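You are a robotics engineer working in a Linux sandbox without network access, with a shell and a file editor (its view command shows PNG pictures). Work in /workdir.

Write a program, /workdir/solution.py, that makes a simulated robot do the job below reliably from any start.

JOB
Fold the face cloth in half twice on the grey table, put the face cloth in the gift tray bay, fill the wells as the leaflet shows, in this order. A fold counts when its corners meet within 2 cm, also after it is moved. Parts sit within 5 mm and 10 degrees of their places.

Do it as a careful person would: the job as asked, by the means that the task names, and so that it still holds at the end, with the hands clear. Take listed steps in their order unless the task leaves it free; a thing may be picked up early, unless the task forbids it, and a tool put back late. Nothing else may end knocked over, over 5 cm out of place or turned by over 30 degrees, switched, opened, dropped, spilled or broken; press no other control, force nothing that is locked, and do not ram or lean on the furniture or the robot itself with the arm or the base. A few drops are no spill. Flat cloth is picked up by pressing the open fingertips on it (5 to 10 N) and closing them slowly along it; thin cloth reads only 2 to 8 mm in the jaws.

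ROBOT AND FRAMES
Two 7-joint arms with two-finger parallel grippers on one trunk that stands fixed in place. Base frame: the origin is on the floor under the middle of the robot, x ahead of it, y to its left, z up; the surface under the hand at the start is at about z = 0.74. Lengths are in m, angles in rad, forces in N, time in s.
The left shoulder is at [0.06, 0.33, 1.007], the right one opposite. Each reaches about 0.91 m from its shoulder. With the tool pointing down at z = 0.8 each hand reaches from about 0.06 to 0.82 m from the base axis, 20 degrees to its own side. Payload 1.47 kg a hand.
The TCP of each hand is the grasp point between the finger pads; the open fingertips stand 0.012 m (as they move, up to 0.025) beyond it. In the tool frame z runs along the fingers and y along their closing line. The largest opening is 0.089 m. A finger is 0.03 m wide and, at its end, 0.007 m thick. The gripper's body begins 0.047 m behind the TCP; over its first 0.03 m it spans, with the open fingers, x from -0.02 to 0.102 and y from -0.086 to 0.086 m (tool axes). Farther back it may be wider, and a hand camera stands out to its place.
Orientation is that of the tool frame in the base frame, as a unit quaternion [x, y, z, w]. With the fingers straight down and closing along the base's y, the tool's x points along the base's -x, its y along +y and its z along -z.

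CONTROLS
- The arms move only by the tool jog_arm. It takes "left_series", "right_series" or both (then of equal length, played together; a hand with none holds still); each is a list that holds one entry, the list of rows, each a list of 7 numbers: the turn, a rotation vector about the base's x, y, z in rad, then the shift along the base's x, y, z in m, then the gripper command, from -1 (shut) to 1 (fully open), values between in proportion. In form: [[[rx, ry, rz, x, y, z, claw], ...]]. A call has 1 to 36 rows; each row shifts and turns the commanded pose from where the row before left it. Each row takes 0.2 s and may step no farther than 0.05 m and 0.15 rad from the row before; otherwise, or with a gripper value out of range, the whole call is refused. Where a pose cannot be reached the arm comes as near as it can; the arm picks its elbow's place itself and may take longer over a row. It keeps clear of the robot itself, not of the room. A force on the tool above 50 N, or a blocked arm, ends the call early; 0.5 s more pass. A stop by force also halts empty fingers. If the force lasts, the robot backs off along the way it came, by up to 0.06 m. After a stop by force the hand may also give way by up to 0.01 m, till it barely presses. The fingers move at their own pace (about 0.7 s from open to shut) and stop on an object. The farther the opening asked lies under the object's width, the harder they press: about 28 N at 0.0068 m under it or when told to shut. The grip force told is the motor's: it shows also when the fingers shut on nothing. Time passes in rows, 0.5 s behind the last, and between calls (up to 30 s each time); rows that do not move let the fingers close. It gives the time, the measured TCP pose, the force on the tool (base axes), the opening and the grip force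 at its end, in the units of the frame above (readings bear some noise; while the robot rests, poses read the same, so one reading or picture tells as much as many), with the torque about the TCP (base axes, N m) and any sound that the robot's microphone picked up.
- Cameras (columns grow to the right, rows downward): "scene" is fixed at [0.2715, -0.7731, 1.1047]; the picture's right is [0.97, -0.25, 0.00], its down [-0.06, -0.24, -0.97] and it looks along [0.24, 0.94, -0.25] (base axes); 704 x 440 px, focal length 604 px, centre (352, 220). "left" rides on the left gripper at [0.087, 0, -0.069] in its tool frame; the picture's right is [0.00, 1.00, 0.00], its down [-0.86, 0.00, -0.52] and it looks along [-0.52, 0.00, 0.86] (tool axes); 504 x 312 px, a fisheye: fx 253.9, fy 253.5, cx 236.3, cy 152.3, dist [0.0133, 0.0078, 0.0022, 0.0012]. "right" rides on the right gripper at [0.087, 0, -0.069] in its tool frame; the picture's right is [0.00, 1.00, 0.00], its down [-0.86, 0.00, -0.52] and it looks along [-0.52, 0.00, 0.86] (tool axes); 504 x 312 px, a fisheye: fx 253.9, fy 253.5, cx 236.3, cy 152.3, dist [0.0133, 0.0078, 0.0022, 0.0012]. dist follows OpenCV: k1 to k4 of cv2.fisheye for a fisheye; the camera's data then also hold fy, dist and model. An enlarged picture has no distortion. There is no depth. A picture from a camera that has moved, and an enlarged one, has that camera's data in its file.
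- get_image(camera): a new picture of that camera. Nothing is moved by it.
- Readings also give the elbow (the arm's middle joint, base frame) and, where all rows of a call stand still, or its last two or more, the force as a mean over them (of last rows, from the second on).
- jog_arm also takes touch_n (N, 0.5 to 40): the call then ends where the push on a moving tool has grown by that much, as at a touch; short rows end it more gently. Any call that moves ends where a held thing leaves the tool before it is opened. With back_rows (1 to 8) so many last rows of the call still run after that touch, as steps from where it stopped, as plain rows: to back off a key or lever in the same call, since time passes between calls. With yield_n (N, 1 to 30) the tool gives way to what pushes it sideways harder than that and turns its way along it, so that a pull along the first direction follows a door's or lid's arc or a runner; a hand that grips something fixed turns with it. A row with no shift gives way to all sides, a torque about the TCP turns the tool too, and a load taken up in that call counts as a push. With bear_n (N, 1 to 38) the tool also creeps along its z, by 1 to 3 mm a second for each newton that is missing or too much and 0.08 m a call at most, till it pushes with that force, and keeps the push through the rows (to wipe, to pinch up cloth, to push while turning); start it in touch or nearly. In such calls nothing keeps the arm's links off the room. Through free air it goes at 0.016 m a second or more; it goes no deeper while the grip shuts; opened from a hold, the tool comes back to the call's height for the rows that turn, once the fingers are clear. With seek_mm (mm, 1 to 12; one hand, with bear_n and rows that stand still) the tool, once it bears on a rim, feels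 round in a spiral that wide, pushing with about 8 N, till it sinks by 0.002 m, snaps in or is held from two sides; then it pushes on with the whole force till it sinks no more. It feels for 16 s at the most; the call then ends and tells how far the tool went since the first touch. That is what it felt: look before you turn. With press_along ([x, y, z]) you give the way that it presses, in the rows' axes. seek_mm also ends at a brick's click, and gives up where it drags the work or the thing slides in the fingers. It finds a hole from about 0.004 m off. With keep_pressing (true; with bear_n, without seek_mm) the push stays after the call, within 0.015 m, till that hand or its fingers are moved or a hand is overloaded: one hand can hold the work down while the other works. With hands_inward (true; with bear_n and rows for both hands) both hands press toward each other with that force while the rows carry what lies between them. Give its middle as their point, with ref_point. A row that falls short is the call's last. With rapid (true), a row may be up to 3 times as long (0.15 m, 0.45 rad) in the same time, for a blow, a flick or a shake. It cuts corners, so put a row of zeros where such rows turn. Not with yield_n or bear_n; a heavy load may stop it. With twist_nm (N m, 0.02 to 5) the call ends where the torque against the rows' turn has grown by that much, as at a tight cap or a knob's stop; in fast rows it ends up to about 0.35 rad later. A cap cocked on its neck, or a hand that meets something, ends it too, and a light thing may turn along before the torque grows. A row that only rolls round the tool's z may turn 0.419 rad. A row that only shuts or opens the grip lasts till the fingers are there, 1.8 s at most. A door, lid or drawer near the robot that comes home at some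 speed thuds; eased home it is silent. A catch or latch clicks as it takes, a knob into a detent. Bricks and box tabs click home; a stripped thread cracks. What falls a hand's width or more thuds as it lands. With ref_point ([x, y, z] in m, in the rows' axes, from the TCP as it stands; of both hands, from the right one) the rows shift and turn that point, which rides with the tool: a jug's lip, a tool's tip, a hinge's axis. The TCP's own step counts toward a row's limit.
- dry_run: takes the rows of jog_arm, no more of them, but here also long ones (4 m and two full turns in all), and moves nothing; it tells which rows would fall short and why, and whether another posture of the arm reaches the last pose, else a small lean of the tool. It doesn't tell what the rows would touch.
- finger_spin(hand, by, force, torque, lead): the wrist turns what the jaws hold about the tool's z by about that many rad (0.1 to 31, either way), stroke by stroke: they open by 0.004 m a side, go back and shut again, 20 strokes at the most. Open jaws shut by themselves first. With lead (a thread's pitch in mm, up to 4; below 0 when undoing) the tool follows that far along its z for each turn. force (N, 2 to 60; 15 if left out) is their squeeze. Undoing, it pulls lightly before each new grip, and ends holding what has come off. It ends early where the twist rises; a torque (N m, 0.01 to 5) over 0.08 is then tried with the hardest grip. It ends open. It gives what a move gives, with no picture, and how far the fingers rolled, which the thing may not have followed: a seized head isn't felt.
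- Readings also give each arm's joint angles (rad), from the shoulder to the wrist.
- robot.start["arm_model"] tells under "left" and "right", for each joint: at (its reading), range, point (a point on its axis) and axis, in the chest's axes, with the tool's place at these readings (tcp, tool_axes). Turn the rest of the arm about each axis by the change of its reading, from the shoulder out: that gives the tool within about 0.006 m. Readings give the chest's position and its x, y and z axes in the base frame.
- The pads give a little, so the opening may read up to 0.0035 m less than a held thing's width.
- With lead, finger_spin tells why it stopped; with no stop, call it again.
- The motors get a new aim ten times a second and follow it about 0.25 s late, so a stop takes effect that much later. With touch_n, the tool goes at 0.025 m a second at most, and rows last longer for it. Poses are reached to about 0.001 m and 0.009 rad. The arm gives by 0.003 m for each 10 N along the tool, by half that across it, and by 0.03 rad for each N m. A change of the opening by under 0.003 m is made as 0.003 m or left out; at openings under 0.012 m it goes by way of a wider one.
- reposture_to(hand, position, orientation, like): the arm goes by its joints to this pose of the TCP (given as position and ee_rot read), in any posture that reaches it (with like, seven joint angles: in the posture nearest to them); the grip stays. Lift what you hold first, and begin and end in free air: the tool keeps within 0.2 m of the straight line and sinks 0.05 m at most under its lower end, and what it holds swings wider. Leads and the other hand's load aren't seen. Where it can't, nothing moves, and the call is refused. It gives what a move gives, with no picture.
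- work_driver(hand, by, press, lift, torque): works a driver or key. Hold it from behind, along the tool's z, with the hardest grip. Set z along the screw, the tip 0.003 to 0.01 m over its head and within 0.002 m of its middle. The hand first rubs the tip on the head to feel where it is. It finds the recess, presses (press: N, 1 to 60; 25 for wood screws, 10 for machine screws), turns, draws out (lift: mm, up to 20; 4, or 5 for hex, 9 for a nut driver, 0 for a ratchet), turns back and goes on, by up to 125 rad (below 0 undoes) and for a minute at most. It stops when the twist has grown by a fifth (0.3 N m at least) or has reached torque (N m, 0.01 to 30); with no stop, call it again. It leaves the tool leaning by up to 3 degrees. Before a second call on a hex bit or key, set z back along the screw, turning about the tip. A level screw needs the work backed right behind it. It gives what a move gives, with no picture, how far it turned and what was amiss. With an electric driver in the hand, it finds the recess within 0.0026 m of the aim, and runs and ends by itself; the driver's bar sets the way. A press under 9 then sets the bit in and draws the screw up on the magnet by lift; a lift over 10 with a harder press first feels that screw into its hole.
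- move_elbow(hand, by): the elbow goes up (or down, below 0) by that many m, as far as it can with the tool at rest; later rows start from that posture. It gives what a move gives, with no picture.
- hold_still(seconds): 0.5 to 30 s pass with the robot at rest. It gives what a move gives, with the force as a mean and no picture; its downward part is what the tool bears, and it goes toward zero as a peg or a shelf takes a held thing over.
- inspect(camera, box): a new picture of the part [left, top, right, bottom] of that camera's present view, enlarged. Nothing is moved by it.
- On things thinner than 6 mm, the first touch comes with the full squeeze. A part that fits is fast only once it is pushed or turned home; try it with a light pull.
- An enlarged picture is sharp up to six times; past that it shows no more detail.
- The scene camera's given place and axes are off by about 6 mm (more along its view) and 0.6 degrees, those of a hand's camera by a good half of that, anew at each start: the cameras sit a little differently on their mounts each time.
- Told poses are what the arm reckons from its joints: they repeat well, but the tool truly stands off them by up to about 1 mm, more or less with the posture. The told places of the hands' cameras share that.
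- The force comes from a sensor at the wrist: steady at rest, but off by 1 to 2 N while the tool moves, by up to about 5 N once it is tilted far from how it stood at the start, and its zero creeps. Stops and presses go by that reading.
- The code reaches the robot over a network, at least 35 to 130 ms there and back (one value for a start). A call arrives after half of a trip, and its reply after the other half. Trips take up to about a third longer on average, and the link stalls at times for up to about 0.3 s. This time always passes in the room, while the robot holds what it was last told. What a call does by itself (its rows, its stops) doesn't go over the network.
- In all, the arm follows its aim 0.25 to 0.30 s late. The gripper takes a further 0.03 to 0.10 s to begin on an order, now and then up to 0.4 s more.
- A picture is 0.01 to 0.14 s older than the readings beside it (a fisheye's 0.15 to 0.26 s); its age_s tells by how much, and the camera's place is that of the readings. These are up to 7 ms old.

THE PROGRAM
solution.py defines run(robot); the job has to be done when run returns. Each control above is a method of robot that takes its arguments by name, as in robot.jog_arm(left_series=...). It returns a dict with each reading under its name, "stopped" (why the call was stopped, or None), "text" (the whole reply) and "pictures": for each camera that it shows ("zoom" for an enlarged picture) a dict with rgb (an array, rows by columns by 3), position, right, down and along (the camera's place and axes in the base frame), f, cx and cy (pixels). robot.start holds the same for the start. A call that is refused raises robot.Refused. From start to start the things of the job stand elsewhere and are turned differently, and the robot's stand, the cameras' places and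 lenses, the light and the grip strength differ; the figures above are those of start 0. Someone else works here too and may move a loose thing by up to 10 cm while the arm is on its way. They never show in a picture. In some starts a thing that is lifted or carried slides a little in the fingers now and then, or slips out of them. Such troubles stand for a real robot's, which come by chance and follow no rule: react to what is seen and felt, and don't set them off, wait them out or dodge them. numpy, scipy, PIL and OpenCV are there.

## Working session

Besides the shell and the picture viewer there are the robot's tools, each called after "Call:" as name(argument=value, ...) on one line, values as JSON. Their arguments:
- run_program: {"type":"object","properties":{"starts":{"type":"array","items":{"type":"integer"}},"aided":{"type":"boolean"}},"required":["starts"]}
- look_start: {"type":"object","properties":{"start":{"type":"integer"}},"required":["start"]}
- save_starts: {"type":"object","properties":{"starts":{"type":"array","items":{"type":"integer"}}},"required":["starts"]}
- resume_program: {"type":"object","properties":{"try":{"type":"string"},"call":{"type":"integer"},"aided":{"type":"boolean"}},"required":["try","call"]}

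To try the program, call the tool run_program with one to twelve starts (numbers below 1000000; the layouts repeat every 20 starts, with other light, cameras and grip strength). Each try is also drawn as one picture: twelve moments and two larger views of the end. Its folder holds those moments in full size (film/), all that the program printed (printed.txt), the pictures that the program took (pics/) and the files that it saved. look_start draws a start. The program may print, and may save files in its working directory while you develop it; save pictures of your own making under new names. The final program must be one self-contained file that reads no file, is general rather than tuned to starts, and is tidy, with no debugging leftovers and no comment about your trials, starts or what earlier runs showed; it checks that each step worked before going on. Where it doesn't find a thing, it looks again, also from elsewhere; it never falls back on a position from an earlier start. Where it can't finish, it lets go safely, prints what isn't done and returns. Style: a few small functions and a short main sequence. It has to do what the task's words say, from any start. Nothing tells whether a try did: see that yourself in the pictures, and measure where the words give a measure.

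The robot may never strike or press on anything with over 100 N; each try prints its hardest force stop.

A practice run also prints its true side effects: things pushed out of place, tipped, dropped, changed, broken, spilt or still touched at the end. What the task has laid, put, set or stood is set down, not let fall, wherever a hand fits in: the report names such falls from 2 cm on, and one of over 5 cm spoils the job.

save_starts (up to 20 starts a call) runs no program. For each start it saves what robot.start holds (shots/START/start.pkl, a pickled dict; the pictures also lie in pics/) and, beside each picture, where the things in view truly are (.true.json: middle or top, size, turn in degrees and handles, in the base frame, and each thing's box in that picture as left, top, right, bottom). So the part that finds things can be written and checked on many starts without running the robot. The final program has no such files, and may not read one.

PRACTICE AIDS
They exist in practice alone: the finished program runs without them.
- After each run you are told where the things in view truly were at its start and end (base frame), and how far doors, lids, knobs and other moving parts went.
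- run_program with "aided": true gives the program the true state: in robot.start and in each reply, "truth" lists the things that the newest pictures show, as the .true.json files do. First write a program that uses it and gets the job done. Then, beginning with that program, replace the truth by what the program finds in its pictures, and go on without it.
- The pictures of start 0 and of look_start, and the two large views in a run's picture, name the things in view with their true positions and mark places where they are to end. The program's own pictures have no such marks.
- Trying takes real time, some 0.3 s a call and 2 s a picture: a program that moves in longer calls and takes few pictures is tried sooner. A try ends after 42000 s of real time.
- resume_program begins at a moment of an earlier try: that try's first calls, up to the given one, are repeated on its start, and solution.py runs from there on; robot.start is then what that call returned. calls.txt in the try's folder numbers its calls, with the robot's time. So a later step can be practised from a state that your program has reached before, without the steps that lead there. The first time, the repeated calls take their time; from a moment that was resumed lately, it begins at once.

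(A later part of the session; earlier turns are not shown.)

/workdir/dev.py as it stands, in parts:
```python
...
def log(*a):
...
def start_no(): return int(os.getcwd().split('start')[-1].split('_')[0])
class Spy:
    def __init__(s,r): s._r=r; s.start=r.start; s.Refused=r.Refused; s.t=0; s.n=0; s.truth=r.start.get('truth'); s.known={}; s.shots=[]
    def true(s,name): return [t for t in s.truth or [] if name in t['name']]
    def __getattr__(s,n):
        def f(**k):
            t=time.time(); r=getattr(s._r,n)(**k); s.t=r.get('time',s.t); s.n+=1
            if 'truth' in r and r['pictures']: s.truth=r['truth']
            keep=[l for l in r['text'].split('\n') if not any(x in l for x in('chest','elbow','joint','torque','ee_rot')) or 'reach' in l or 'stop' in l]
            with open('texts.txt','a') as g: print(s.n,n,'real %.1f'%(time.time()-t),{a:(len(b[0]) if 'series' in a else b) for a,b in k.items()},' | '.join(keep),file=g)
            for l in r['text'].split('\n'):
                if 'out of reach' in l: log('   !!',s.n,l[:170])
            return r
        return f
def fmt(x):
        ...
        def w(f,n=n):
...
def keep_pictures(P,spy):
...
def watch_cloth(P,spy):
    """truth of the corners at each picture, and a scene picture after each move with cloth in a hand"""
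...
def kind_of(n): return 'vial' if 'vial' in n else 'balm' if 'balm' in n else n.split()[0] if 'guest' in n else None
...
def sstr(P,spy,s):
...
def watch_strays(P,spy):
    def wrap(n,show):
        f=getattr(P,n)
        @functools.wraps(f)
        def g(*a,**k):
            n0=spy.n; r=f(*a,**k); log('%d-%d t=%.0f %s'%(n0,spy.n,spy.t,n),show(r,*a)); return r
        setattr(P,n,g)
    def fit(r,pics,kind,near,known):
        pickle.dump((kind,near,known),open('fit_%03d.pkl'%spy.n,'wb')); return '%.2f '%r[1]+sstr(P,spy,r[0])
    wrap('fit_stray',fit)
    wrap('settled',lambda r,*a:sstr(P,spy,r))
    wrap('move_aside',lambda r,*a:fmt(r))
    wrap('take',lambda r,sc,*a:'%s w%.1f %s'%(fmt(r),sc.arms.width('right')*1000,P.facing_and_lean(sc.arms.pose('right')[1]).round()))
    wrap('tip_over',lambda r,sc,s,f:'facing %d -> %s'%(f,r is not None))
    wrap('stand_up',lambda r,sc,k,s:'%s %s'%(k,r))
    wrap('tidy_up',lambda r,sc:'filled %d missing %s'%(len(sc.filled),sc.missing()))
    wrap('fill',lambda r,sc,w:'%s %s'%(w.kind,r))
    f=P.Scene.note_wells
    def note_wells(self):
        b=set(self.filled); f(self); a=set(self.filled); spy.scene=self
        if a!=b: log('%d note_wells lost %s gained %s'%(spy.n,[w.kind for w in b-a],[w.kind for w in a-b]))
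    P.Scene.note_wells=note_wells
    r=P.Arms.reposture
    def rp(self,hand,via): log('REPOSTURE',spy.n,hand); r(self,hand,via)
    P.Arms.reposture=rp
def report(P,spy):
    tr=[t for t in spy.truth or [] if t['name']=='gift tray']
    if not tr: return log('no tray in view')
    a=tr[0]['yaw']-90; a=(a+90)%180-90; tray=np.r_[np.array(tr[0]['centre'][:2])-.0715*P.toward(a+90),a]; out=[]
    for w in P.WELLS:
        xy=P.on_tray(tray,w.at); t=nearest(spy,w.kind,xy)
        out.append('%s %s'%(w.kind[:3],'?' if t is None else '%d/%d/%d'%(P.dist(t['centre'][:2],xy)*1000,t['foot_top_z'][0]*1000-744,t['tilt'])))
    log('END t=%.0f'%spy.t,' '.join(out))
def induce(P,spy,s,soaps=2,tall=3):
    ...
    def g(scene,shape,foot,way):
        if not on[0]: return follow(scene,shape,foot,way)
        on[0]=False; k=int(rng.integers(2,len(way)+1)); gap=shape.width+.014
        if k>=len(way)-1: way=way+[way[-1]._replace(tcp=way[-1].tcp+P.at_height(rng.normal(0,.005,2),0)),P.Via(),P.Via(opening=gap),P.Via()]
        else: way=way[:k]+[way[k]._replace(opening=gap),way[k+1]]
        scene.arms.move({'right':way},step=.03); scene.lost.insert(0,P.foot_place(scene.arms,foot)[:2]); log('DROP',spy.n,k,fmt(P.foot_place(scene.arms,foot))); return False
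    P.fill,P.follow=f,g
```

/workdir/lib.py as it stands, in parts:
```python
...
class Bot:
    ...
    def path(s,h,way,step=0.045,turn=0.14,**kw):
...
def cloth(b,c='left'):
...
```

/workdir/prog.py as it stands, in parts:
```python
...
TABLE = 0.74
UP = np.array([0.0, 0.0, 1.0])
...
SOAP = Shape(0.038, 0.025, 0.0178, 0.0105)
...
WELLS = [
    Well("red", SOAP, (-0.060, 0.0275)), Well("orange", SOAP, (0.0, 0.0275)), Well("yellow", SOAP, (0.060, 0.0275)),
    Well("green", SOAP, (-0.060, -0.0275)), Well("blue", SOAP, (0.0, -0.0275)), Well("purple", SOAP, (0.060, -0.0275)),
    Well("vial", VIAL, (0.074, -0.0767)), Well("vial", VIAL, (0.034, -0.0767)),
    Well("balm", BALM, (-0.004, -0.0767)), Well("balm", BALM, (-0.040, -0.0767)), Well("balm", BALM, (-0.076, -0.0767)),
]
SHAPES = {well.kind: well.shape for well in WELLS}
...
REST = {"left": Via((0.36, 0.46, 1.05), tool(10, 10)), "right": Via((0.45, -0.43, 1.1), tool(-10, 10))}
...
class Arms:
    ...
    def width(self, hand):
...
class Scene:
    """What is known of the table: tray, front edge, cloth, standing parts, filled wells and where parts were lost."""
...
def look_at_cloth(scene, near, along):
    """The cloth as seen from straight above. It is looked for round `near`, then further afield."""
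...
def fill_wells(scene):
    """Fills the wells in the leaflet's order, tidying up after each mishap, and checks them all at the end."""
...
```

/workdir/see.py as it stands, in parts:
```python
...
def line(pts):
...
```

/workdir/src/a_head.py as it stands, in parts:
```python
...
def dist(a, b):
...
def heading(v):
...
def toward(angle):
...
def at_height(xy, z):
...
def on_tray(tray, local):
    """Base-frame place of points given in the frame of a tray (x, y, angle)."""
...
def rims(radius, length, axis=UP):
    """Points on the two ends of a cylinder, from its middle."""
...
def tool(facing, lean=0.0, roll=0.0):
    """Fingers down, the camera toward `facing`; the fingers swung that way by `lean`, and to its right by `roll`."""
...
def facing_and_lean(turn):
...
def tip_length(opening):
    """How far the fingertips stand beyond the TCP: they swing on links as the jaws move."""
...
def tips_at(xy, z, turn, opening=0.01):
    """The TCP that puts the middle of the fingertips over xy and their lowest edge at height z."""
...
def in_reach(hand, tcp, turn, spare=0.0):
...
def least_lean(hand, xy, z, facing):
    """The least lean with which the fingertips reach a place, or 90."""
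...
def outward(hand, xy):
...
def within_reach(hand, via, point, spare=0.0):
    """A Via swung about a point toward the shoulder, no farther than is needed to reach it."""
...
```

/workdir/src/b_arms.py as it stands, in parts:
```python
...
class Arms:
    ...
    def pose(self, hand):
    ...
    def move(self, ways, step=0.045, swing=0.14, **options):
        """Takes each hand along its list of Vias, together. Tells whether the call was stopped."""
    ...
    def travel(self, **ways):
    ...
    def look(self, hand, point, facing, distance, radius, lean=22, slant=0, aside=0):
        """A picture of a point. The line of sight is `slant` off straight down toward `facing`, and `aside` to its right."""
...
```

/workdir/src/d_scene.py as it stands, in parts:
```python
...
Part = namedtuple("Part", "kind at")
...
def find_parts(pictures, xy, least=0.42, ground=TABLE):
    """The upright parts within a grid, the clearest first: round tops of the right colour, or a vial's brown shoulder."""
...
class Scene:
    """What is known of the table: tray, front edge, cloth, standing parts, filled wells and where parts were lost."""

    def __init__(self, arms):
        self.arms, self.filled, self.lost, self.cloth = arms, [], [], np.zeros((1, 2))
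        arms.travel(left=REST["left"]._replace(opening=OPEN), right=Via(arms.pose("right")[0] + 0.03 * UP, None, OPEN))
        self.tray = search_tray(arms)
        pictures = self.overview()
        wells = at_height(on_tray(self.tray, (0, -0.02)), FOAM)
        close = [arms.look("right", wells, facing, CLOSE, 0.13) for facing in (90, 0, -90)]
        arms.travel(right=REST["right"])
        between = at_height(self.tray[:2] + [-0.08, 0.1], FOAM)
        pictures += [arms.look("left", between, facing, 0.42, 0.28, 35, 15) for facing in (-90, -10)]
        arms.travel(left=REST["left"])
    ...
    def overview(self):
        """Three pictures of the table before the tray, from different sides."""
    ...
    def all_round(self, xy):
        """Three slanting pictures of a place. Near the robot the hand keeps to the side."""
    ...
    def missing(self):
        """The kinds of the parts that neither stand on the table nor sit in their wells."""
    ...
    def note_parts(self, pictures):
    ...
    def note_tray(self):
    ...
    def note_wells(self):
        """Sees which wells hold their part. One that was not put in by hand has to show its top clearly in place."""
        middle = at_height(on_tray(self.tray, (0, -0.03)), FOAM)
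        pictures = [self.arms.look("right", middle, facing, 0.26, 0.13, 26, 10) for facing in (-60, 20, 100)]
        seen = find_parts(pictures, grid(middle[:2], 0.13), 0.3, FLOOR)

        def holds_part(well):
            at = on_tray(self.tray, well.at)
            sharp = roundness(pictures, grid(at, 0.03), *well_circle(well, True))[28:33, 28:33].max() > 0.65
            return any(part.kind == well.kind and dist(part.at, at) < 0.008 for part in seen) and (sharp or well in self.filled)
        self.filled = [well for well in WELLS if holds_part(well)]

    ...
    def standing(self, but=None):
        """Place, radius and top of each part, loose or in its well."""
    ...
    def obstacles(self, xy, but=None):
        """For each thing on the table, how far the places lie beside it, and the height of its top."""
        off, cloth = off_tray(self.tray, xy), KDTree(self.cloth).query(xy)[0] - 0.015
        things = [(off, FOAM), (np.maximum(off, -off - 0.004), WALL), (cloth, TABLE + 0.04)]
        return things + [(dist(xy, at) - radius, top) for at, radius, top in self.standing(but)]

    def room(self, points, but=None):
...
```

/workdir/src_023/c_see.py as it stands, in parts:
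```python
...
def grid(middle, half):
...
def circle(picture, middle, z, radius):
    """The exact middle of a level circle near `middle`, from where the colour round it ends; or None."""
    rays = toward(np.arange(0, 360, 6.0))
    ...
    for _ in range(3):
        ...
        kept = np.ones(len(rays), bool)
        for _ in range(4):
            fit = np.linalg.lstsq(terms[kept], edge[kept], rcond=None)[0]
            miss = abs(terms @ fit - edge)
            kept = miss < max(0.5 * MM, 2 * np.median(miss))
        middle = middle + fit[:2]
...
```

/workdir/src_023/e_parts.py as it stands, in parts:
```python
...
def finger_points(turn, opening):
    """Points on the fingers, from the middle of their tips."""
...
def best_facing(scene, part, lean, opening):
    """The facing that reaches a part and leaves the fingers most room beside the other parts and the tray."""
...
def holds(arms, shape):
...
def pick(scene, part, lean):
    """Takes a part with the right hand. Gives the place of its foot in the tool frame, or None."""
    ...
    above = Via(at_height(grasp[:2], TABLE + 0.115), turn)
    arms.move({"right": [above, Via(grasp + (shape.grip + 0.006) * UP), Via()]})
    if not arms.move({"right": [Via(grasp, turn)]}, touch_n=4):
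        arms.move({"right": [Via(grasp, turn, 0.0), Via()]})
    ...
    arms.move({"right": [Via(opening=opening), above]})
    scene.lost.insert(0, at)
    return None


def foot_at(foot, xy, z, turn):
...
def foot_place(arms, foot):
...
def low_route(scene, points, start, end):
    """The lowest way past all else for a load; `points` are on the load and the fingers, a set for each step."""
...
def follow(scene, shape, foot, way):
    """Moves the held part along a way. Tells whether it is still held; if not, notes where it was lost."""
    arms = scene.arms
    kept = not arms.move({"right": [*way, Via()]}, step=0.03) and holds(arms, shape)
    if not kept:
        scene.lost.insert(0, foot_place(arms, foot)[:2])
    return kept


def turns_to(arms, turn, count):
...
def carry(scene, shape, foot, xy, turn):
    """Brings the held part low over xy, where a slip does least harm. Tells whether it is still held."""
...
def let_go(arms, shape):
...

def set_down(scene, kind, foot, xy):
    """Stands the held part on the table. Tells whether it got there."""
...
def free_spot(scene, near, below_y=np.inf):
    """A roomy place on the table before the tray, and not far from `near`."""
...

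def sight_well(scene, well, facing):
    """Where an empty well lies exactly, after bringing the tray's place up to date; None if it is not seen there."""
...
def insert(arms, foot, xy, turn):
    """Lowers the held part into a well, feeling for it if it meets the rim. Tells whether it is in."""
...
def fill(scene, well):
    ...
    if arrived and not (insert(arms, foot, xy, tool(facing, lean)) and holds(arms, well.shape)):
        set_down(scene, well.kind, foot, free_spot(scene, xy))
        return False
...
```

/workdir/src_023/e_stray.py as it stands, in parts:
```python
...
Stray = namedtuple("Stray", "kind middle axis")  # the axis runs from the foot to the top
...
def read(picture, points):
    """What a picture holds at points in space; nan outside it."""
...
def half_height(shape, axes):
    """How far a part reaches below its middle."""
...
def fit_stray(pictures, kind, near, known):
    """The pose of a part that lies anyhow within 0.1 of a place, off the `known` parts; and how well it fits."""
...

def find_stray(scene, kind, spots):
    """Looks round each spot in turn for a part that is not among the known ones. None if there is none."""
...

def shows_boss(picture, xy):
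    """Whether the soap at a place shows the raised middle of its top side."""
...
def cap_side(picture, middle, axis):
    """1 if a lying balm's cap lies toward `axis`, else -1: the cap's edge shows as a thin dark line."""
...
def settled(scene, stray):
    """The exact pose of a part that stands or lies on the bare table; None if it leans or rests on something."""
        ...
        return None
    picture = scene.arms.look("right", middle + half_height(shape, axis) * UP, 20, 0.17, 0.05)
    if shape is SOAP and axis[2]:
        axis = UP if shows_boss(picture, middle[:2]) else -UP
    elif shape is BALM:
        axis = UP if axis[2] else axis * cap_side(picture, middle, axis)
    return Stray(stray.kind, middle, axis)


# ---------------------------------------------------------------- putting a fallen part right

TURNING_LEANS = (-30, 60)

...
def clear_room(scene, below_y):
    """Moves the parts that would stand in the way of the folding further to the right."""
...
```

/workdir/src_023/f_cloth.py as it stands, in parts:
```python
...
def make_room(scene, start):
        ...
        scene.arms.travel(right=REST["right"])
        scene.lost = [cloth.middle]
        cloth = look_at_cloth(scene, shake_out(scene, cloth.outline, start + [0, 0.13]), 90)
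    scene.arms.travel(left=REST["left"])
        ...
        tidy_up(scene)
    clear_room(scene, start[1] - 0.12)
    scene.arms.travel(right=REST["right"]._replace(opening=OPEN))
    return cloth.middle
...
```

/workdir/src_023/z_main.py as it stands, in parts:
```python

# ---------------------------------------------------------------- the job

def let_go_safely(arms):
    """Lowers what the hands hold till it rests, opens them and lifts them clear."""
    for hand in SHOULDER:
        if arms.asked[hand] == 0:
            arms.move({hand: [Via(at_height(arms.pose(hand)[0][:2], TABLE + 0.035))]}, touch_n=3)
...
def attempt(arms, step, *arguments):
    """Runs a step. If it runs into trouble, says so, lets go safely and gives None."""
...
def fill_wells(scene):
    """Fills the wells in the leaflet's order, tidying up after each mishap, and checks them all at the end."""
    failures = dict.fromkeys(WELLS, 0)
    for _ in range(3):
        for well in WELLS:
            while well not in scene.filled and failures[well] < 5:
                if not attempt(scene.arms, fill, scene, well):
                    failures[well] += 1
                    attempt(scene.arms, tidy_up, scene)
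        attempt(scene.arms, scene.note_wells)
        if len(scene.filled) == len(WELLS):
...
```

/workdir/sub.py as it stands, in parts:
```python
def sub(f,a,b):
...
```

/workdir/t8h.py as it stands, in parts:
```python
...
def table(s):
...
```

```bash
cd /workdir; python - <<'E'
from sub import sub
import re
# ---- scene
sub('d_scene.py','''    """What is known of the table: tray, front edge, cloth, standing parts, filled wells and where parts were lost."""

    def __init__(self, arms):
        self.arms, self.filled, self.lost, self.cloth = arms, [], [], np.zeros((1, 2))
''','''    """What is known of the table: tray, front edge, cloth, standing and fallen parts, filled wells, and where a part was lost."""

    def __init__(self, arms):
        self.arms, self.filled, self.fallen, self.lost, self.cloth = arms, [], [], None, np.zeros((1, 2))
''')
sub('d_scene.py','''        middle = at_height(on_tray(self.tray, (0, -0.03)), FOAM)
        pictures = [self.arms.look("right", middle, facing, 0.26, 0.13, 26, 10) for facing in (-60, 20, 100)]
        seen = find_parts(pictures, grid(middle[:2], 0.13), 0.3, FLOOR)
''','''        middle = on_tray(self.tray, (0, -0.03))
        pictures = self.all_round(middle)
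        seen = find_parts(pictures, grid(middle, 0.13), 0.3, FLOOR)
''')
sub('d_scene.py','''        return things + [(dist(xy, at) - radius, top) for at, radius, top in self.standing(but)]
''','''        things += [(dist(xy, stray.middle[:2]) - 0.035, stray.middle[2] + 0.03) for stray in self.fallen]
        return things + [(dist(xy, at) - radius, top) for at, radius, top in self.standing(but)]
''')
# ---- parts
sub('e_parts.py','''    arms.move({"right": [above, Via(grasp + (shape.grip + 0.006) * UP), Via()]})
''','''    arms.travel(right=above)
    arms.move({"right": [Via(grasp + (shape.grip + 0.006) * UP), Via()]})
''')
sub('e_parts.py','''    scene.lost.insert(0, at)
''','''    scene.lost = at
''')
sub('e_parts.py','''    arms = scene.arms
    kept = not arms.move({"right": [*way, Via()]}, step=0.03) and holds(arms, shape)
    if not kept:
        scene.lost.insert(0, foot_place(arms, foot)[:2])
    return kept
''','''    arms, end = scene.arms, way[-1]
    stopped = arms.move({"right": [*way, Via()]}, step=0.03)
    if not stopped and not arms.arrived("right", end):
        arms.travel(right=Via(end.tcp + 0.08 * UP, end.turn))
        stopped = arms.move({"right": [end, Via()]}, step=0.03)
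    if stopped or not holds(arms, shape):
        scene.lost = foot_place(arms, foot)[:2]
        return False
    return True
''')
s=open('src/e_parts.py').read()
a=s.index('def set_down('); b=s.index('def sight_well(')
s=s[:a]+'''def free_spot(scene, kind, near, lean, allowed=lambda xy, shape: True):
    """A roomy place for a part before the tray and not far from `near`, and the facing with which to set it down there."""
    xy = grid((scene.edge + 0.1, scene.tray[1] + 0.17), (0.065, 0.26))[::4, ::4].reshape(-1, 2)
    room = np.min([beside for beside, _ in scene.obstacles(xy)], 0)
    usable = (dist(xy, SHOULDER["right"][:2]) < 0.68 + 0.004 * lean) & allowed(xy, SHAPES[kind])
    spot = xy[(usable + np.minimum(room, 0.045) - 0.03 * dist(xy, near)).argmax()]
    return spot, best_facing(scene, Part(kind, spot), lean, SHAPES[kind].width + 0.007)


def set_down(scene, kind, foot, allowed=lambda xy, shape: True):
    """Stands the held part on a free spot of the table. Tells whether it got there."""
    arms, shape = scene.arms, SHAPES[kind]
    lean = facing_and_lean(arms.pose("right")[1])[1]
    xy, facing = free_spot(scene, kind, foot_place(arms, foot)[:2], lean, allowed)
    arrived = carry(scene, shape, foot, xy, tool(facing, lean))
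    if arrived:
        arms.move({"right": [foot_at(foot, xy, TABLE - 0.006, tool(facing, lean))]}, touch_n=3)
        scene.parts.append(Part(kind, xy))
    let_go(arms, shape)
    return arrived


def in_way(scene, allowed):
    return [part for part in scene.parts if not allowed(part.at, SHAPES[part.kind])]


def clear_away(scene, allowed):
    """Moves each part that stands where it is not allowed to a place where it is. Tells whether all went well."""
    for part in sorted(in_way(scene, allowed), key=lambda part: part.at[1]):
        foot = pick(scene, part, max(15, least_lean("right", part.at, TABLE + 0.03, outward("right", part.at))))
        if foot is None or not set_down(scene, part.kind, foot, lambda xy, shape: allowed(xy, shape._replace(width=shape.width + 0.01))):
            return False
    return True


'''+s[b:]
s=s.replace('set_down(scene, well.kind, foot, free_spot(scene, xy))','set_down(scene, well.kind, foot)')
open('src/e_parts.py','w').write(s)
# ---- stray
s=open('src/e_stray.py').read()
a=s.index('def find_stray('); b=s.index('def shows_boss(')
s=s[:a]+'''def sight_stray(scene, kind, spot):
    """A part near a spot that is not among the known ones, and how well it shows. Tall ones may stand, also on the foam."""
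    pictures, shape, known = scene.all_round(spot), SHAPES[kind], scene.standing()
    for ground in (TABLE, FOAM) if shape is not SOAP else ():
        for part in find_parts(pictures, grid(spot, 0.11), ground=ground):
            if part.kind == kind and all(dist(part.at, at) > 0.012 for at, _, _ in known):
                return Stray(kind, at_height(part.at, ground + shape.height / 2), UP), 1
    return fit_stray(pictures, kind, spot, known)


def find_stray(scene, kind, near):
    """Looks for a part that is astray round a place, then further and further from it. None if there is none."""
    scene.arms.asked["right"] = OPEN
    spots = [np.array([x, scene.tray[1] + y]) for x in scene.edge + np.array([0.08, 0.22, 0.36]) for y in (-0.16, 0, 0.16, 0.32)]
    for spot in [near, *sorted(spots, key=lambda spot: dist(spot, near))]:
        stray, score = sight_stray(scene, kind, spot)
        if score > 0.35 and dist(stray.middle[:2], spot) > 0.06:
            stray, score = sight_stray(scene, kind, stray.middle[:2])
        if score > 0.45:
            return stray
    return None


'''+s[b:]
s=s.replace('''    picture = scene.arms.look("right", middle + half_height(shape, axis) * UP, 20, 0.17, 0.05)
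    if shape is SOAP and axis[2]:
        axis = UP if shows_boss(picture, middle[:2]) else -UP
    elif shape is BALM:
        axis = UP if axis[2] else axis * cap_side(picture, middle, axis)
    return Stray(stray.kind, middle, axis)
''','''    picture = scene.arms.look("right", middle + half_height(shape, axis) * UP, 20, 0.17, 0.05)
    if shape is SOAP and axis[2]:
        if circle(picture, middle[:2], TABLE + shape.height, shape.width / 2 - 0.7 * MM) is None:
            return None
        axis = UP if shows_boss(picture, middle[:2]) else -UP
    elif shape is BALM:
        axis = UP if axis[2] else axis * cap_side(picture, middle, axis)
    return Stray(stray.kind, middle, axis)
''')
a=s.index('TURNING_LEANS = ')
s=s[:a]+'''TURNING_LEANS = np.linspace(-30, 60, 7)


def turning_points(facing):
    """The low points that hand, camera and part sweep in tipping the part over, from its place on the table."""
    body = [[x, y, -back] for x in np.arange(-0.03, 0.12, 0.028) for y in np.arange(-0.07, 0.08, 0.02)
            for back in np.arange(0.07, 0.18, 0.025) if x < 0.04 or abs(y) < 0.04]
    turns = [tool(facing, lean) for lean in TURNING_LEANS]
    points = np.vstack([np.r_[finger_points(turn, 0.055), body @ turn.T] for turn in turns] + [rims(0.012, 0.08, tool(facing)[:, 0])])
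    return points[points[:, 2] < 0.07] + 0.012 * UP


def turning_reach(xy, facing):
    turns = [tool(facing, lean) for lean in TURNING_LEANS[[0, -1]]]
    return all(in_reach("right", tips_at(xy, TABLE, turn), turn, 0.02) for turn in turns)


def turning_facing(scene, stray):
    """A facing with which a part can be tipped over where it lies, or None."""
    xy = stray.middle[:2]
    facings = (90, 75, 105) if stray.axis[2] else [heading(stray.axis) % 180]
    return next((facing for facing in facings if abs(facing - 90) < 40 and xy[0] > scene.edge + 0.04 and turning_reach(xy, facing)
                 and scene.room(at_height(xy, TABLE) + turning_points(facing)) > 0.004), None)


def turning_place(scene):
    """The place for tipping a part over with the fewest others in the way, and the test that these fail."""
    points = turning_points(90)
    swept = {shape.height: KDTree(points[points[:, 2] < shape.height + 0.01, :2]) for shape in SHAPES.values()}

    def clear_of(place):
        return lambda xy, shape: swept[shape.height].query(xy - place)[0] > shape.width / 2 + 0.012

    places = grid((scene.edge + 0.085, scene.tray[1] + 0.05), (0.025, 0.12))[::12, ::12].reshape(-1, 2)
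    place = min(places, key=lambda at: len(in_way(scene, clear_of(at))) + 9 * (not turning_reach(at, 90)) - at[0])
    return place, clear_of(place)


def reach_down(arms, shape, tips, turn):
    """Brings the open fingers round a part with their tips at a point, or as low as they get."""
    opening, grasp = shape.width + 0.018, tips - turn[:, 2] * tip_length(shape.width)
    arms.travel(right=Via(at_height(grasp[:2], TABLE + 0.14), turn, opening))
    arms.move({"right": [Via(at_height(grasp[:2], max(grasp[2] + 0.04, TABLE + 0.1)), turn), Via()]})
    if arms.move({"right": [Via(grasp, turn)]}, touch_n=3):
        arms.move({"right": [Via(arms.pose("right")[0] + (MM + tip_length(shape.width) - tip_length(opening)) * UP)]})


def grip(arms, shape, middle):
    """Closes the fingers on a part. Gives its middle in the tool frame, or None."""
    arms.move({"right": [Via(opening=0.0), Via()]})
    tcp, turn = arms.pose("right")
    return (middle - tcp) @ turn * [1, 0, 1] if holds(arms, shape) else None


def best_hold(scene, stray, chance):
    """The place of the fingertips and the turn that take a part across its axis with much room; not always the same."""
    shape, upright = SHAPES[stray.kind], abs(stray.axis[2]) > 0.75
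    depth = 0.003 if shape is SOAP else 0.0 if upright else shape.width / 2 + 0.003

    def hold(facing, shift):
        turn = tool(facing, min(least_lean("right", stray.middle[:2], TABLE + 0.03, facing), 30))
        turn = within_reach("right", Via(tips_at(stray.middle[:2], TABLE + 0.02, turn), turn), stray.middle).turn
        tips = stray.middle + shift * stray.axis + 0.015 * turn[2, 0] * at_height(toward(facing), 1)
        room = scene.room(tips + finger_points(turn, shape.width + 0.018))
        merit = min(room, 0.006) - 0.1 * abs(shift) - 0.02 * turn[2, 2] - 2e-5 * abs(facing - 40) + 0.002 * chance.random()
        return merit, tips - depth * UP, turn

    facings = range(-70, 121, 10) if upright else [f for f in heading(stray.axis) + np.arange(-360, 361, 180) if -70 < f < 130]
    shifts = (0,) if upright or shape is SOAP else (-0.02, -0.01, 0, 0.01 * (shape is BALM))
    return max((hold(facing, shift) for facing in facings for shift in shifts), key=lambda way: way[0])[1:]


def move_aside(scene, stray, chance, place=None):
    """Takes a part as it lies and lays it on the turning place, or else on a free spot. Gives where it is let go."""
    arms, shape = scene.arms, SHAPES[stray.kind]
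    tips, turn = best_hold(scene, stray, chance)
    facing, lean = facing_and_lean(turn)
    if shape is not SOAP:
        slope = np.degrees(np.arctan2(stray.axis[2], stray.axis[:2] @ toward(facing)))
        lean = np.clip(lean - ((slope + 45) % 90 - 45), -20, 50)
    xy, facing = free_spot(scene, stray.kind, stray.middle[:2], lean) if place is None else (place, 90)
    reach_down(arms, shape, tips, turn)
    middle = grip(arms, shape, stray.middle)
    if middle is not None:
        turns = turns_to(arms, tool(facing, lean), 8 + int(dist(xy, stray.middle[:2]) / 0.022))
        load = np.r_[finger_points(turn, shape.width) + tips - stray.middle, rims(shape.width / 2, shape.height, stray.axis)] @ turn
        route = low_route(scene, np.array([load @ t.T for t in turns]), stray.middle[:2], xy)
        way = [foot_at(middle, at[:2], at[2] + 0.005, t) for at, t in zip(route, turns)]
        if follow(scene, shape, middle, [Via(arms.pose("right")[0] + 0.02 * UP)] + way):
            arms.move({"right": [foot_at(middle, xy, TABLE, turns[-1])]}, touch_n=3)
    let_go(arms, shape)
    return stray.middle[:2] if middle is None else foot_place(arms, middle)[:2]


def tip_over(scene, stray, facing):
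    """Stands a part up by quarter turns about the closing line. Between two of them it rests within the loose fingers."""
    arms, shape, xy = scene.arms, SHAPES[stray.kind], stray.middle[:2]
    way = 1 if stray.axis[2] or stray.axis[:2] @ toward(facing) > 0 else -1
    turns, ahead = [tool(facing, lean) for lean in TURNING_LEANS[::way]], way * at_height(toward(facing), 0)
    heights = [half_height(shape, axis) for axis in ((-UP, ahead, UP) if stray.axis[2] else (ahead, UP))]
    for stroke, (before, after) in enumerate(zip(heights, heights[1:])):
        below, behind = np.minimum(np.array([before, after]) - 0.002 - 0.015 * abs(np.array(turns)[[0, -1], 2, 0]), 0.01)
        tips = at_height(xy, TABLE + before - below) - behind * ahead
        if stroke == 0:
            reach_down(arms, shape, tips, turns[0])
        else:
            back = [Via(tips_at(tips[:2], TABLE + 0.003, turn, shape.width), turn) for turn in turns[::-1]]
            arms.move({"right": [Via(opening=shape.width + 0.008), Via(), *back, Via()]})
        middle = grip(arms, shape, at_height(xy, TABLE + before))
        if middle is None:
            break
        arc = [foot_at(middle, xy, TABLE + 0.007 + before * np.cos(angle) + after * np.sin(angle), turn)
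               for angle, turn in zip(np.linspace(0, np.pi / 2, len(turns)), turns)]
        if not follow(scene, shape, middle, arc):
            break
        arms.move({"right": [Via(arc[-1].tcp - 0.012 * UP, arc[-1].turn)]}, touch_n=2)
    let_go(arms, shape)


def stand_up(scene, kind, near):
    """Finds a part that is astray and takes the step that is due, till it stands upright on the table."""
    chance = np.random.default_rng(int(scene.arms.now["time"]))
    for _ in range(8):
        stray = find_stray(scene, kind, near)
        if stray is None:
            return
        near, level = stray.middle[:2], settled(scene, stray)
        facing, (place, allowed) = level and turning_facing(scene, level), turning_place(scene)
        if level and level.axis[2] > 0:
            return scene.parts.append(Part(kind, level.middle[:2]))
        if facing:
            tip_over(scene, level, facing)
        elif not level and abs(stray.axis[2]) > 0.75:
            near = move_aside(scene, stray, chance)
        elif not in_way(scene, allowed):
            near = move_aside(scene, level or stray, chance, place)
        else:
            scene.fallen = [stray]
            cleared, scene.fallen = clear_away(scene, allowed), []
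            if not cleared:
                return


def tidy_up(scene):
    """Looks at everything afresh. Parts that are missing, and soaps in new places, are found and stood on the table."""
    known = scene.parts
    scene.note_tray()
    scene.note_wells()
    scene.note_parts(scene.overview())
    moved = [part for part in scene.parts if SHAPES[part.kind] is SOAP
             and all(part.kind != old.kind or dist(part.at, old.at) > 0.012 for old in known)]
    for part in moved:
        scene.parts = [p for p in scene.parts if p is not part]
        stand_up(scene, part.kind, part.at)
    for kind in scene.missing():
        stand_up(scene, kind, scene.front if scene.lost is None else scene.lost)
'''
open('src/e_stray.py','w').write(s)
sub('f_cloth.py','''        scene.lost = [cloth.middle]
''','''        scene.lost = cloth.middle
''')
sub('f_cloth.py','''    clear_room(scene, start[1] - 0.12)
''','''    for _ in range(4):
        if not clear_away(scene, lambda xy, shape: xy[..., 1] + 0.01 * shape.width < start[1] - 0.12 + 0.06 * (shape.height < 0.03)):
            tidy_up(scene)
''')
E
grep -n "clear_away(scene, lambda" -B3 -A3 src/f_cloth.py
```

```text
370-    if scene.missing():
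371-        tidy_up(scene)
372-    for _ in range(4):
373:        if not clear_away(scene, lambda xy, shape: xy[..., 1] + 0.01 * shape.width < start[1] - 0.12 + 0.06 * (shape.height < 0.03)):
374-            tidy_up(scene)
375-    scene.arms.travel(right=REST["right"]._replace(opening=OPEN))
376-    return cloth.middle
```

```bash
cd /workdir; python - <<'E'
from sub import sub
sub('e_parts.py','''def free_spot(scene, kind, near, lean, allowed=lambda xy, shape: True):
    """A roomy place for a part before the tray and not far from `near`, and the facing with which to set it down there."""
''','''def free_spot(scene, kind, near, lean, zone=None):
    """A roomy place for a part, out of a zone and not far from `near`; and the facing with which to set it down there."""
''')
sub('e_parts.py',''' & allowed(xy, SHAPES[kind])''',''' & (zone is None or zone(xy, SHAPES[kind]) > 0.006)''')
sub('e_parts.py','''def set_down(scene, kind, foot, allowed=lambda xy, shape: True):''','''def set_down(scene, kind, foot, zone=None):''')
sub('e_parts.py','''lean, allowed)
    arrived''','''lean, zone)
    arrived''')
sub('e_parts.py','''def in_way(scene, allowed):
    return [part for part in scene.parts if not allowed(part.at, SHAPES[part.kind])]


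def clear_away(scene, allowed):
    """Moves each part that stands where it is not allowed to a place where it is. Tells whether all went well."""
    for part in sorted(in_way(scene, allowed), key=lambda part: part.at[1]):
        foot = pick(scene, part, max(15, least_lean("right", part.at, TABLE + 0.03, outward("right", part.at))))
        if foot is None or not set_down(scene, part.kind, foot, lambda xy, shape: allowed(xy, shape._replace(width=shape.width + 0.01))):
''','''def in_way(scene, zone):
    """The parts within a zone. A zone is a function that tells how far out of it a shape stands at some places."""
    return [part for part in scene.parts if zone(part.at, SHAPES[part.kind]) < 0]


def clear_away(scene, zone):
    """Moves the parts out of a zone. Tells whether all went well."""
    for part in sorted(in_way(scene, zone), key=lambda part: part.at[1]):
        foot = pick(scene, part, max(10, least_lean("right", part.at, TABLE + 0.03, outward("right", part.at))))
        if foot is None or not set_down(scene, part.kind, foot, zone):
''')
sub('e_stray.py','''    """The place for tipping a part over with the fewest others in the way, and the test that these fail."""''','''    """The place for tipping a part over with the fewest others in the way, and the zone that has to be clear for it."""''')
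sub('e_stray.py','''    def clear_of(place):
        return lambda xy, shape: swept[shape.height].query(xy - place)[0] > shape.width / 2 + 0.012
''','''    def zone(place):
        return lambda xy, shape: swept[shape.height].query(xy - place)[0] - shape.width / 2 - 0.012
''')
sub('e_stray.py','''len(in_way(scene, clear_of(at))) + 9 * (not turning_reach(at, 90)) - at[0])
    return place, clear_of(place)''','''len(in_way(scene, zone(at))) + 9 * (not turning_reach(at, 90)) - at[0])
    return place, zone(place)''')
sub('e_stray.py','(place, allowed) = level','(place, zone) = level')
sub('e_stray.py','in_way(scene, allowed):','in_way(scene, zone):')
sub('e_stray.py','clear_away(scene, allowed), []','clear_away(scene, zone), []')
sub('e_stray.py','''    """Looks at everything afresh. Parts that are missing, and soaps in new places, are found and stood on the table."""
    known = scene.parts
    scene.note_tray()
    scene.note_wells()
    scene.note_parts(scene.overview())
    moved = [part for part in scene.parts if SHAPES[part.kind] is SOAP
             and all(part.kind != old.kind or dist(part.at, old.at) > 0.012 for old in known)]
    for part in moved:
        scene.parts = [p for p in scene.parts if p is not part]
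        stand_up(scene, part.kind, part.at)
''','''    """Looks at everything afresh, and at soaps in new places closely. Parts astray are found and stood on the table."""
    known = scene.parts
    scene.note_tray()
    scene.note_wells()
    scene.note_parts(scene.overview())
    for part in scene.parts:
        if SHAPES[part.kind] is SOAP and all(part.kind != old.kind or dist(part.at, old.at) > 0.012 for old in known):
            level = settled(scene, Stray(part.kind, at_height(part.at, TABLE), UP))
            if level is None or level.axis[2] < 0:
                scene.parts, scene.lost = [p for p in scene.parts if p is not part], part.at
''')
sub('f_cloth.py','''lambda xy, shape: xy[..., 1] + 0.01 * shape.width < start[1] - 0.12 + 0.06 * (shape.height < 0.03)):''','''lambda xy, shape: start[1] - (0.06 if shape is SOAP else 0.12) - xy[..., 1]):''')
sub('z_main.py','''    failures = dict.fromkeys(WELLS, 0)
    for _ in range(3):
        for well in WELLS:
            while well not in scene.filled and failures[well] < 5:
                if not attempt(scene.arms, fill, scene, well):
                    failures[well] += 1
                    attempt(scene.arms, tidy_up, scene)
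''','''    failures = dict.fromkeys(WELLS, 0)
    for _ in range(3):
        for well in WELLS:
            while well not in scene.filled and failures[well] < 5 and not attempt(scene.arms, fill, scene, well):
                failures[well] += 1
                if scene.arms.now["time"] < PATIENCE:
                    attempt(scene.arms, tidy_up, scene)
''')
sub('z_main.py','''# ---------------------------------------------------------------- the job

''','''# ---------------------------------------------------------------- the job

PATIENCE = 2400  # s; after that no more is spent on mishaps


''')
E
sh build.sh; python -m pyflakes prog.py 2>/dev/null | head
```

```text
(no output)
```

```bash
cd /workdir; python - <<'E'
s=open('dev.py').read()
a=s.index("    wrap('fit_stray',fit)"); b=s.index("    f=P.Scene.note_wells")
s=s[:a]+'''    wrap('sight_stray',fit)
    wrap('settled',lambda r,*a:sstr(P,spy,r))
    wrap('move_aside',lambda r,sc,s,c,*pl:'%s %s'%(fmt(r),'TURN' if pl else 'free'))
    wrap('grip',lambda r,arms,*a:'%s w%.1f %s'%(fmt(r),arms.width('right')*1000,P.facing_and_lean(arms.pose('right')[1]).round()))
    wrap('tip_over',lambda r,sc,s,f:'facing %d'%f)
    wrap('set_down',lambda r,sc,k,*a:'%s %s %s'%(k,r,fmt(sc.parts[-1].at) if r else ''))
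    wrap('tidy_up',lambda r,sc:'filled %d missing %s'%(len(sc.filled),sc.missing()))
    wrap('fill',lambda r,sc,w:'%s %s'%(w.kind,r))
    fo=P.follow
    def follow(scene,shape,foot,way):
        t0=spy.t; r=fo(scene,shape,foot,way); arms=scene.arms; b=P.foot_place(arms,foot)
        if not r:
            log('LOST',spy.n,'h%d'%(shape.height*1000),'after %.1f of %d rows'%(spy.t-t0,len(way)),'at',np.rint((b-[*spy.O,.74])*1000).astype(int),'w%.1f'%(arms.width('right')*1000),str(arms.now['stopped'])[:70])
            spy.hold_still(seconds=1); spy.get_image(camera='right')
        elif spy.held: spy.get_image(camera='right')
        c=[t for t in spy.truth or [] if kind_of(t['name']) and abs(t['size'][2]-shape.height)<.001]
        if c and (spy.held or not r):
            t=min(c,key=lambda t:np.linalg.norm(np.array(t['centre'])-b-[0,0,shape.height/2])); e=(np.array(t['centre'])-[0,0,shape.height/2]-b)*1000
            if not r or abs(e).max()>2.5 or t['tilt']>2: log('   part',kind_of(t['name']),np.rint(e).astype(int),'tilt',t['tilt'])
        return r
    P.follow=follow; spy.held=False
    P.print=lambda *a:log('PRINT',spy.n,*a)
'''+s[b:]
s=s.replace("""    def fit(r,pics,kind,near,known):
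        pickle.dump((kind,near,known),open""","""    def fit(r,sc,kind,near):
        pickle.dump((kind,near,sc.standing()),open""")
s=s.replace("""            t=time.time(); r=getattr""","""            if s.t>s.cap: raise Cap()
            t=time.time(); r=getattr""").replace("s.known={}; s.shots=[]","s.known={}; s.shots=[]; s.cap=1200").replace("class Spy:","class Cap(Exception): pass\nclass Spy:")
s=s.replace("scene.lost.insert(0,P.foot_place(scene.arms,foot)[:2])","scene.lost=P.foot_place(scene.arms,foot)[:2]")
s=s.replace("""    tr=[t for t in spy.truth or [] if t['name']=='gift tray']
    if not tr: return log('no tray in view')
    a=tr[0]['yaw']-90; a=(a+90)%180-90; tray=np.r_[np.array(tr[0]['centre'][:2])-.0715*P.toward(a+90),a]; out=[]
""","""    spy.cap=1e9; spy.scene.all_round(spy.scene.tray[:2]); spy.scene.note_tray()
    tr=[t for t in spy.truth or [] if t['name']=='gift tray']
    if not tr: return log('no tray in view')
    a=tr[0]['yaw']-90; a=(a+90)%180-90; tray=np.r_[np.array(tr[0]['centre'][:2])-.0715*P.toward(a+90),a]; out=[]
""").replace("spy.scene.all_round(spy.scene.tray[:2]); spy.scene.note_tray()","spy.scene.note_tray()")
s=s.replace("    f=P.Scene.note_wells\n","""    init=P.Scene.__init__
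    def start(self,arms): spy.scene=self; init(self,arms)
    P.Scene.__init__=start
    f=P.Scene.note_wells
""")
open('dev.py','w').write(s)
E
cat > solution.py <<'E'
import sys; sys.path.insert(0,'/workdir')
import prog as P, dev
from dev import *
def shuffle(spy,scene,n):
    arms=scene.arms
    for k in range(n):
        well=P.WELLS[6+k%5]; parts=[p for p in scene.parts if p.kind==well.kind]
        if not parts: continue
        part=parts[0]; xy=P.on_tray(scene.tray,well.at)
        lean=max(P.least_lean("right",xy,P.FLOOR+.03,0),P.least_lean("right",part.at,P.TABLE+.03,P.outward("right",part.at)))
        foot=P.pick(scene,part,lean)
        if foot is None or not P.carry(scene,well.shape,foot,xy,P.tool(0,lean)):
            if foot is not None: P.let_go(arms,well.shape)
            P.attempt(arms,P.tidy_up,scene)
        elif not P.set_down(scene,well.kind,foot): P.attempt(arms,P.tidy_up,scene)
def run(robot):
    spy=Spy(robot); s=start_no(); keep_pictures(P,spy); watch_cloth(P,spy); watch_strays(P,spy); spy.held=True; spy.cap=800
    try:
        arms=P.Arms(spy); scene=P.Scene(arms)
        arms.look('right',np.r_[scene.tray[:2]+[.22,.12],.87],0,.42,.3,75,50); log('leaflet',spy.n); arms.travel(right=P.REST['right'])
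        P.look_at_cloth(scene,scene.tray[:2]+[-.08,.39],90); arms.travel(left=P.REST['left'])
        shuffle(spy,scene,10)
        P.fill_wells(scene)
    except Cap: log('CAP')
    report(P,spy)
E
python -c "import solution"
```

```text
(no output)
```

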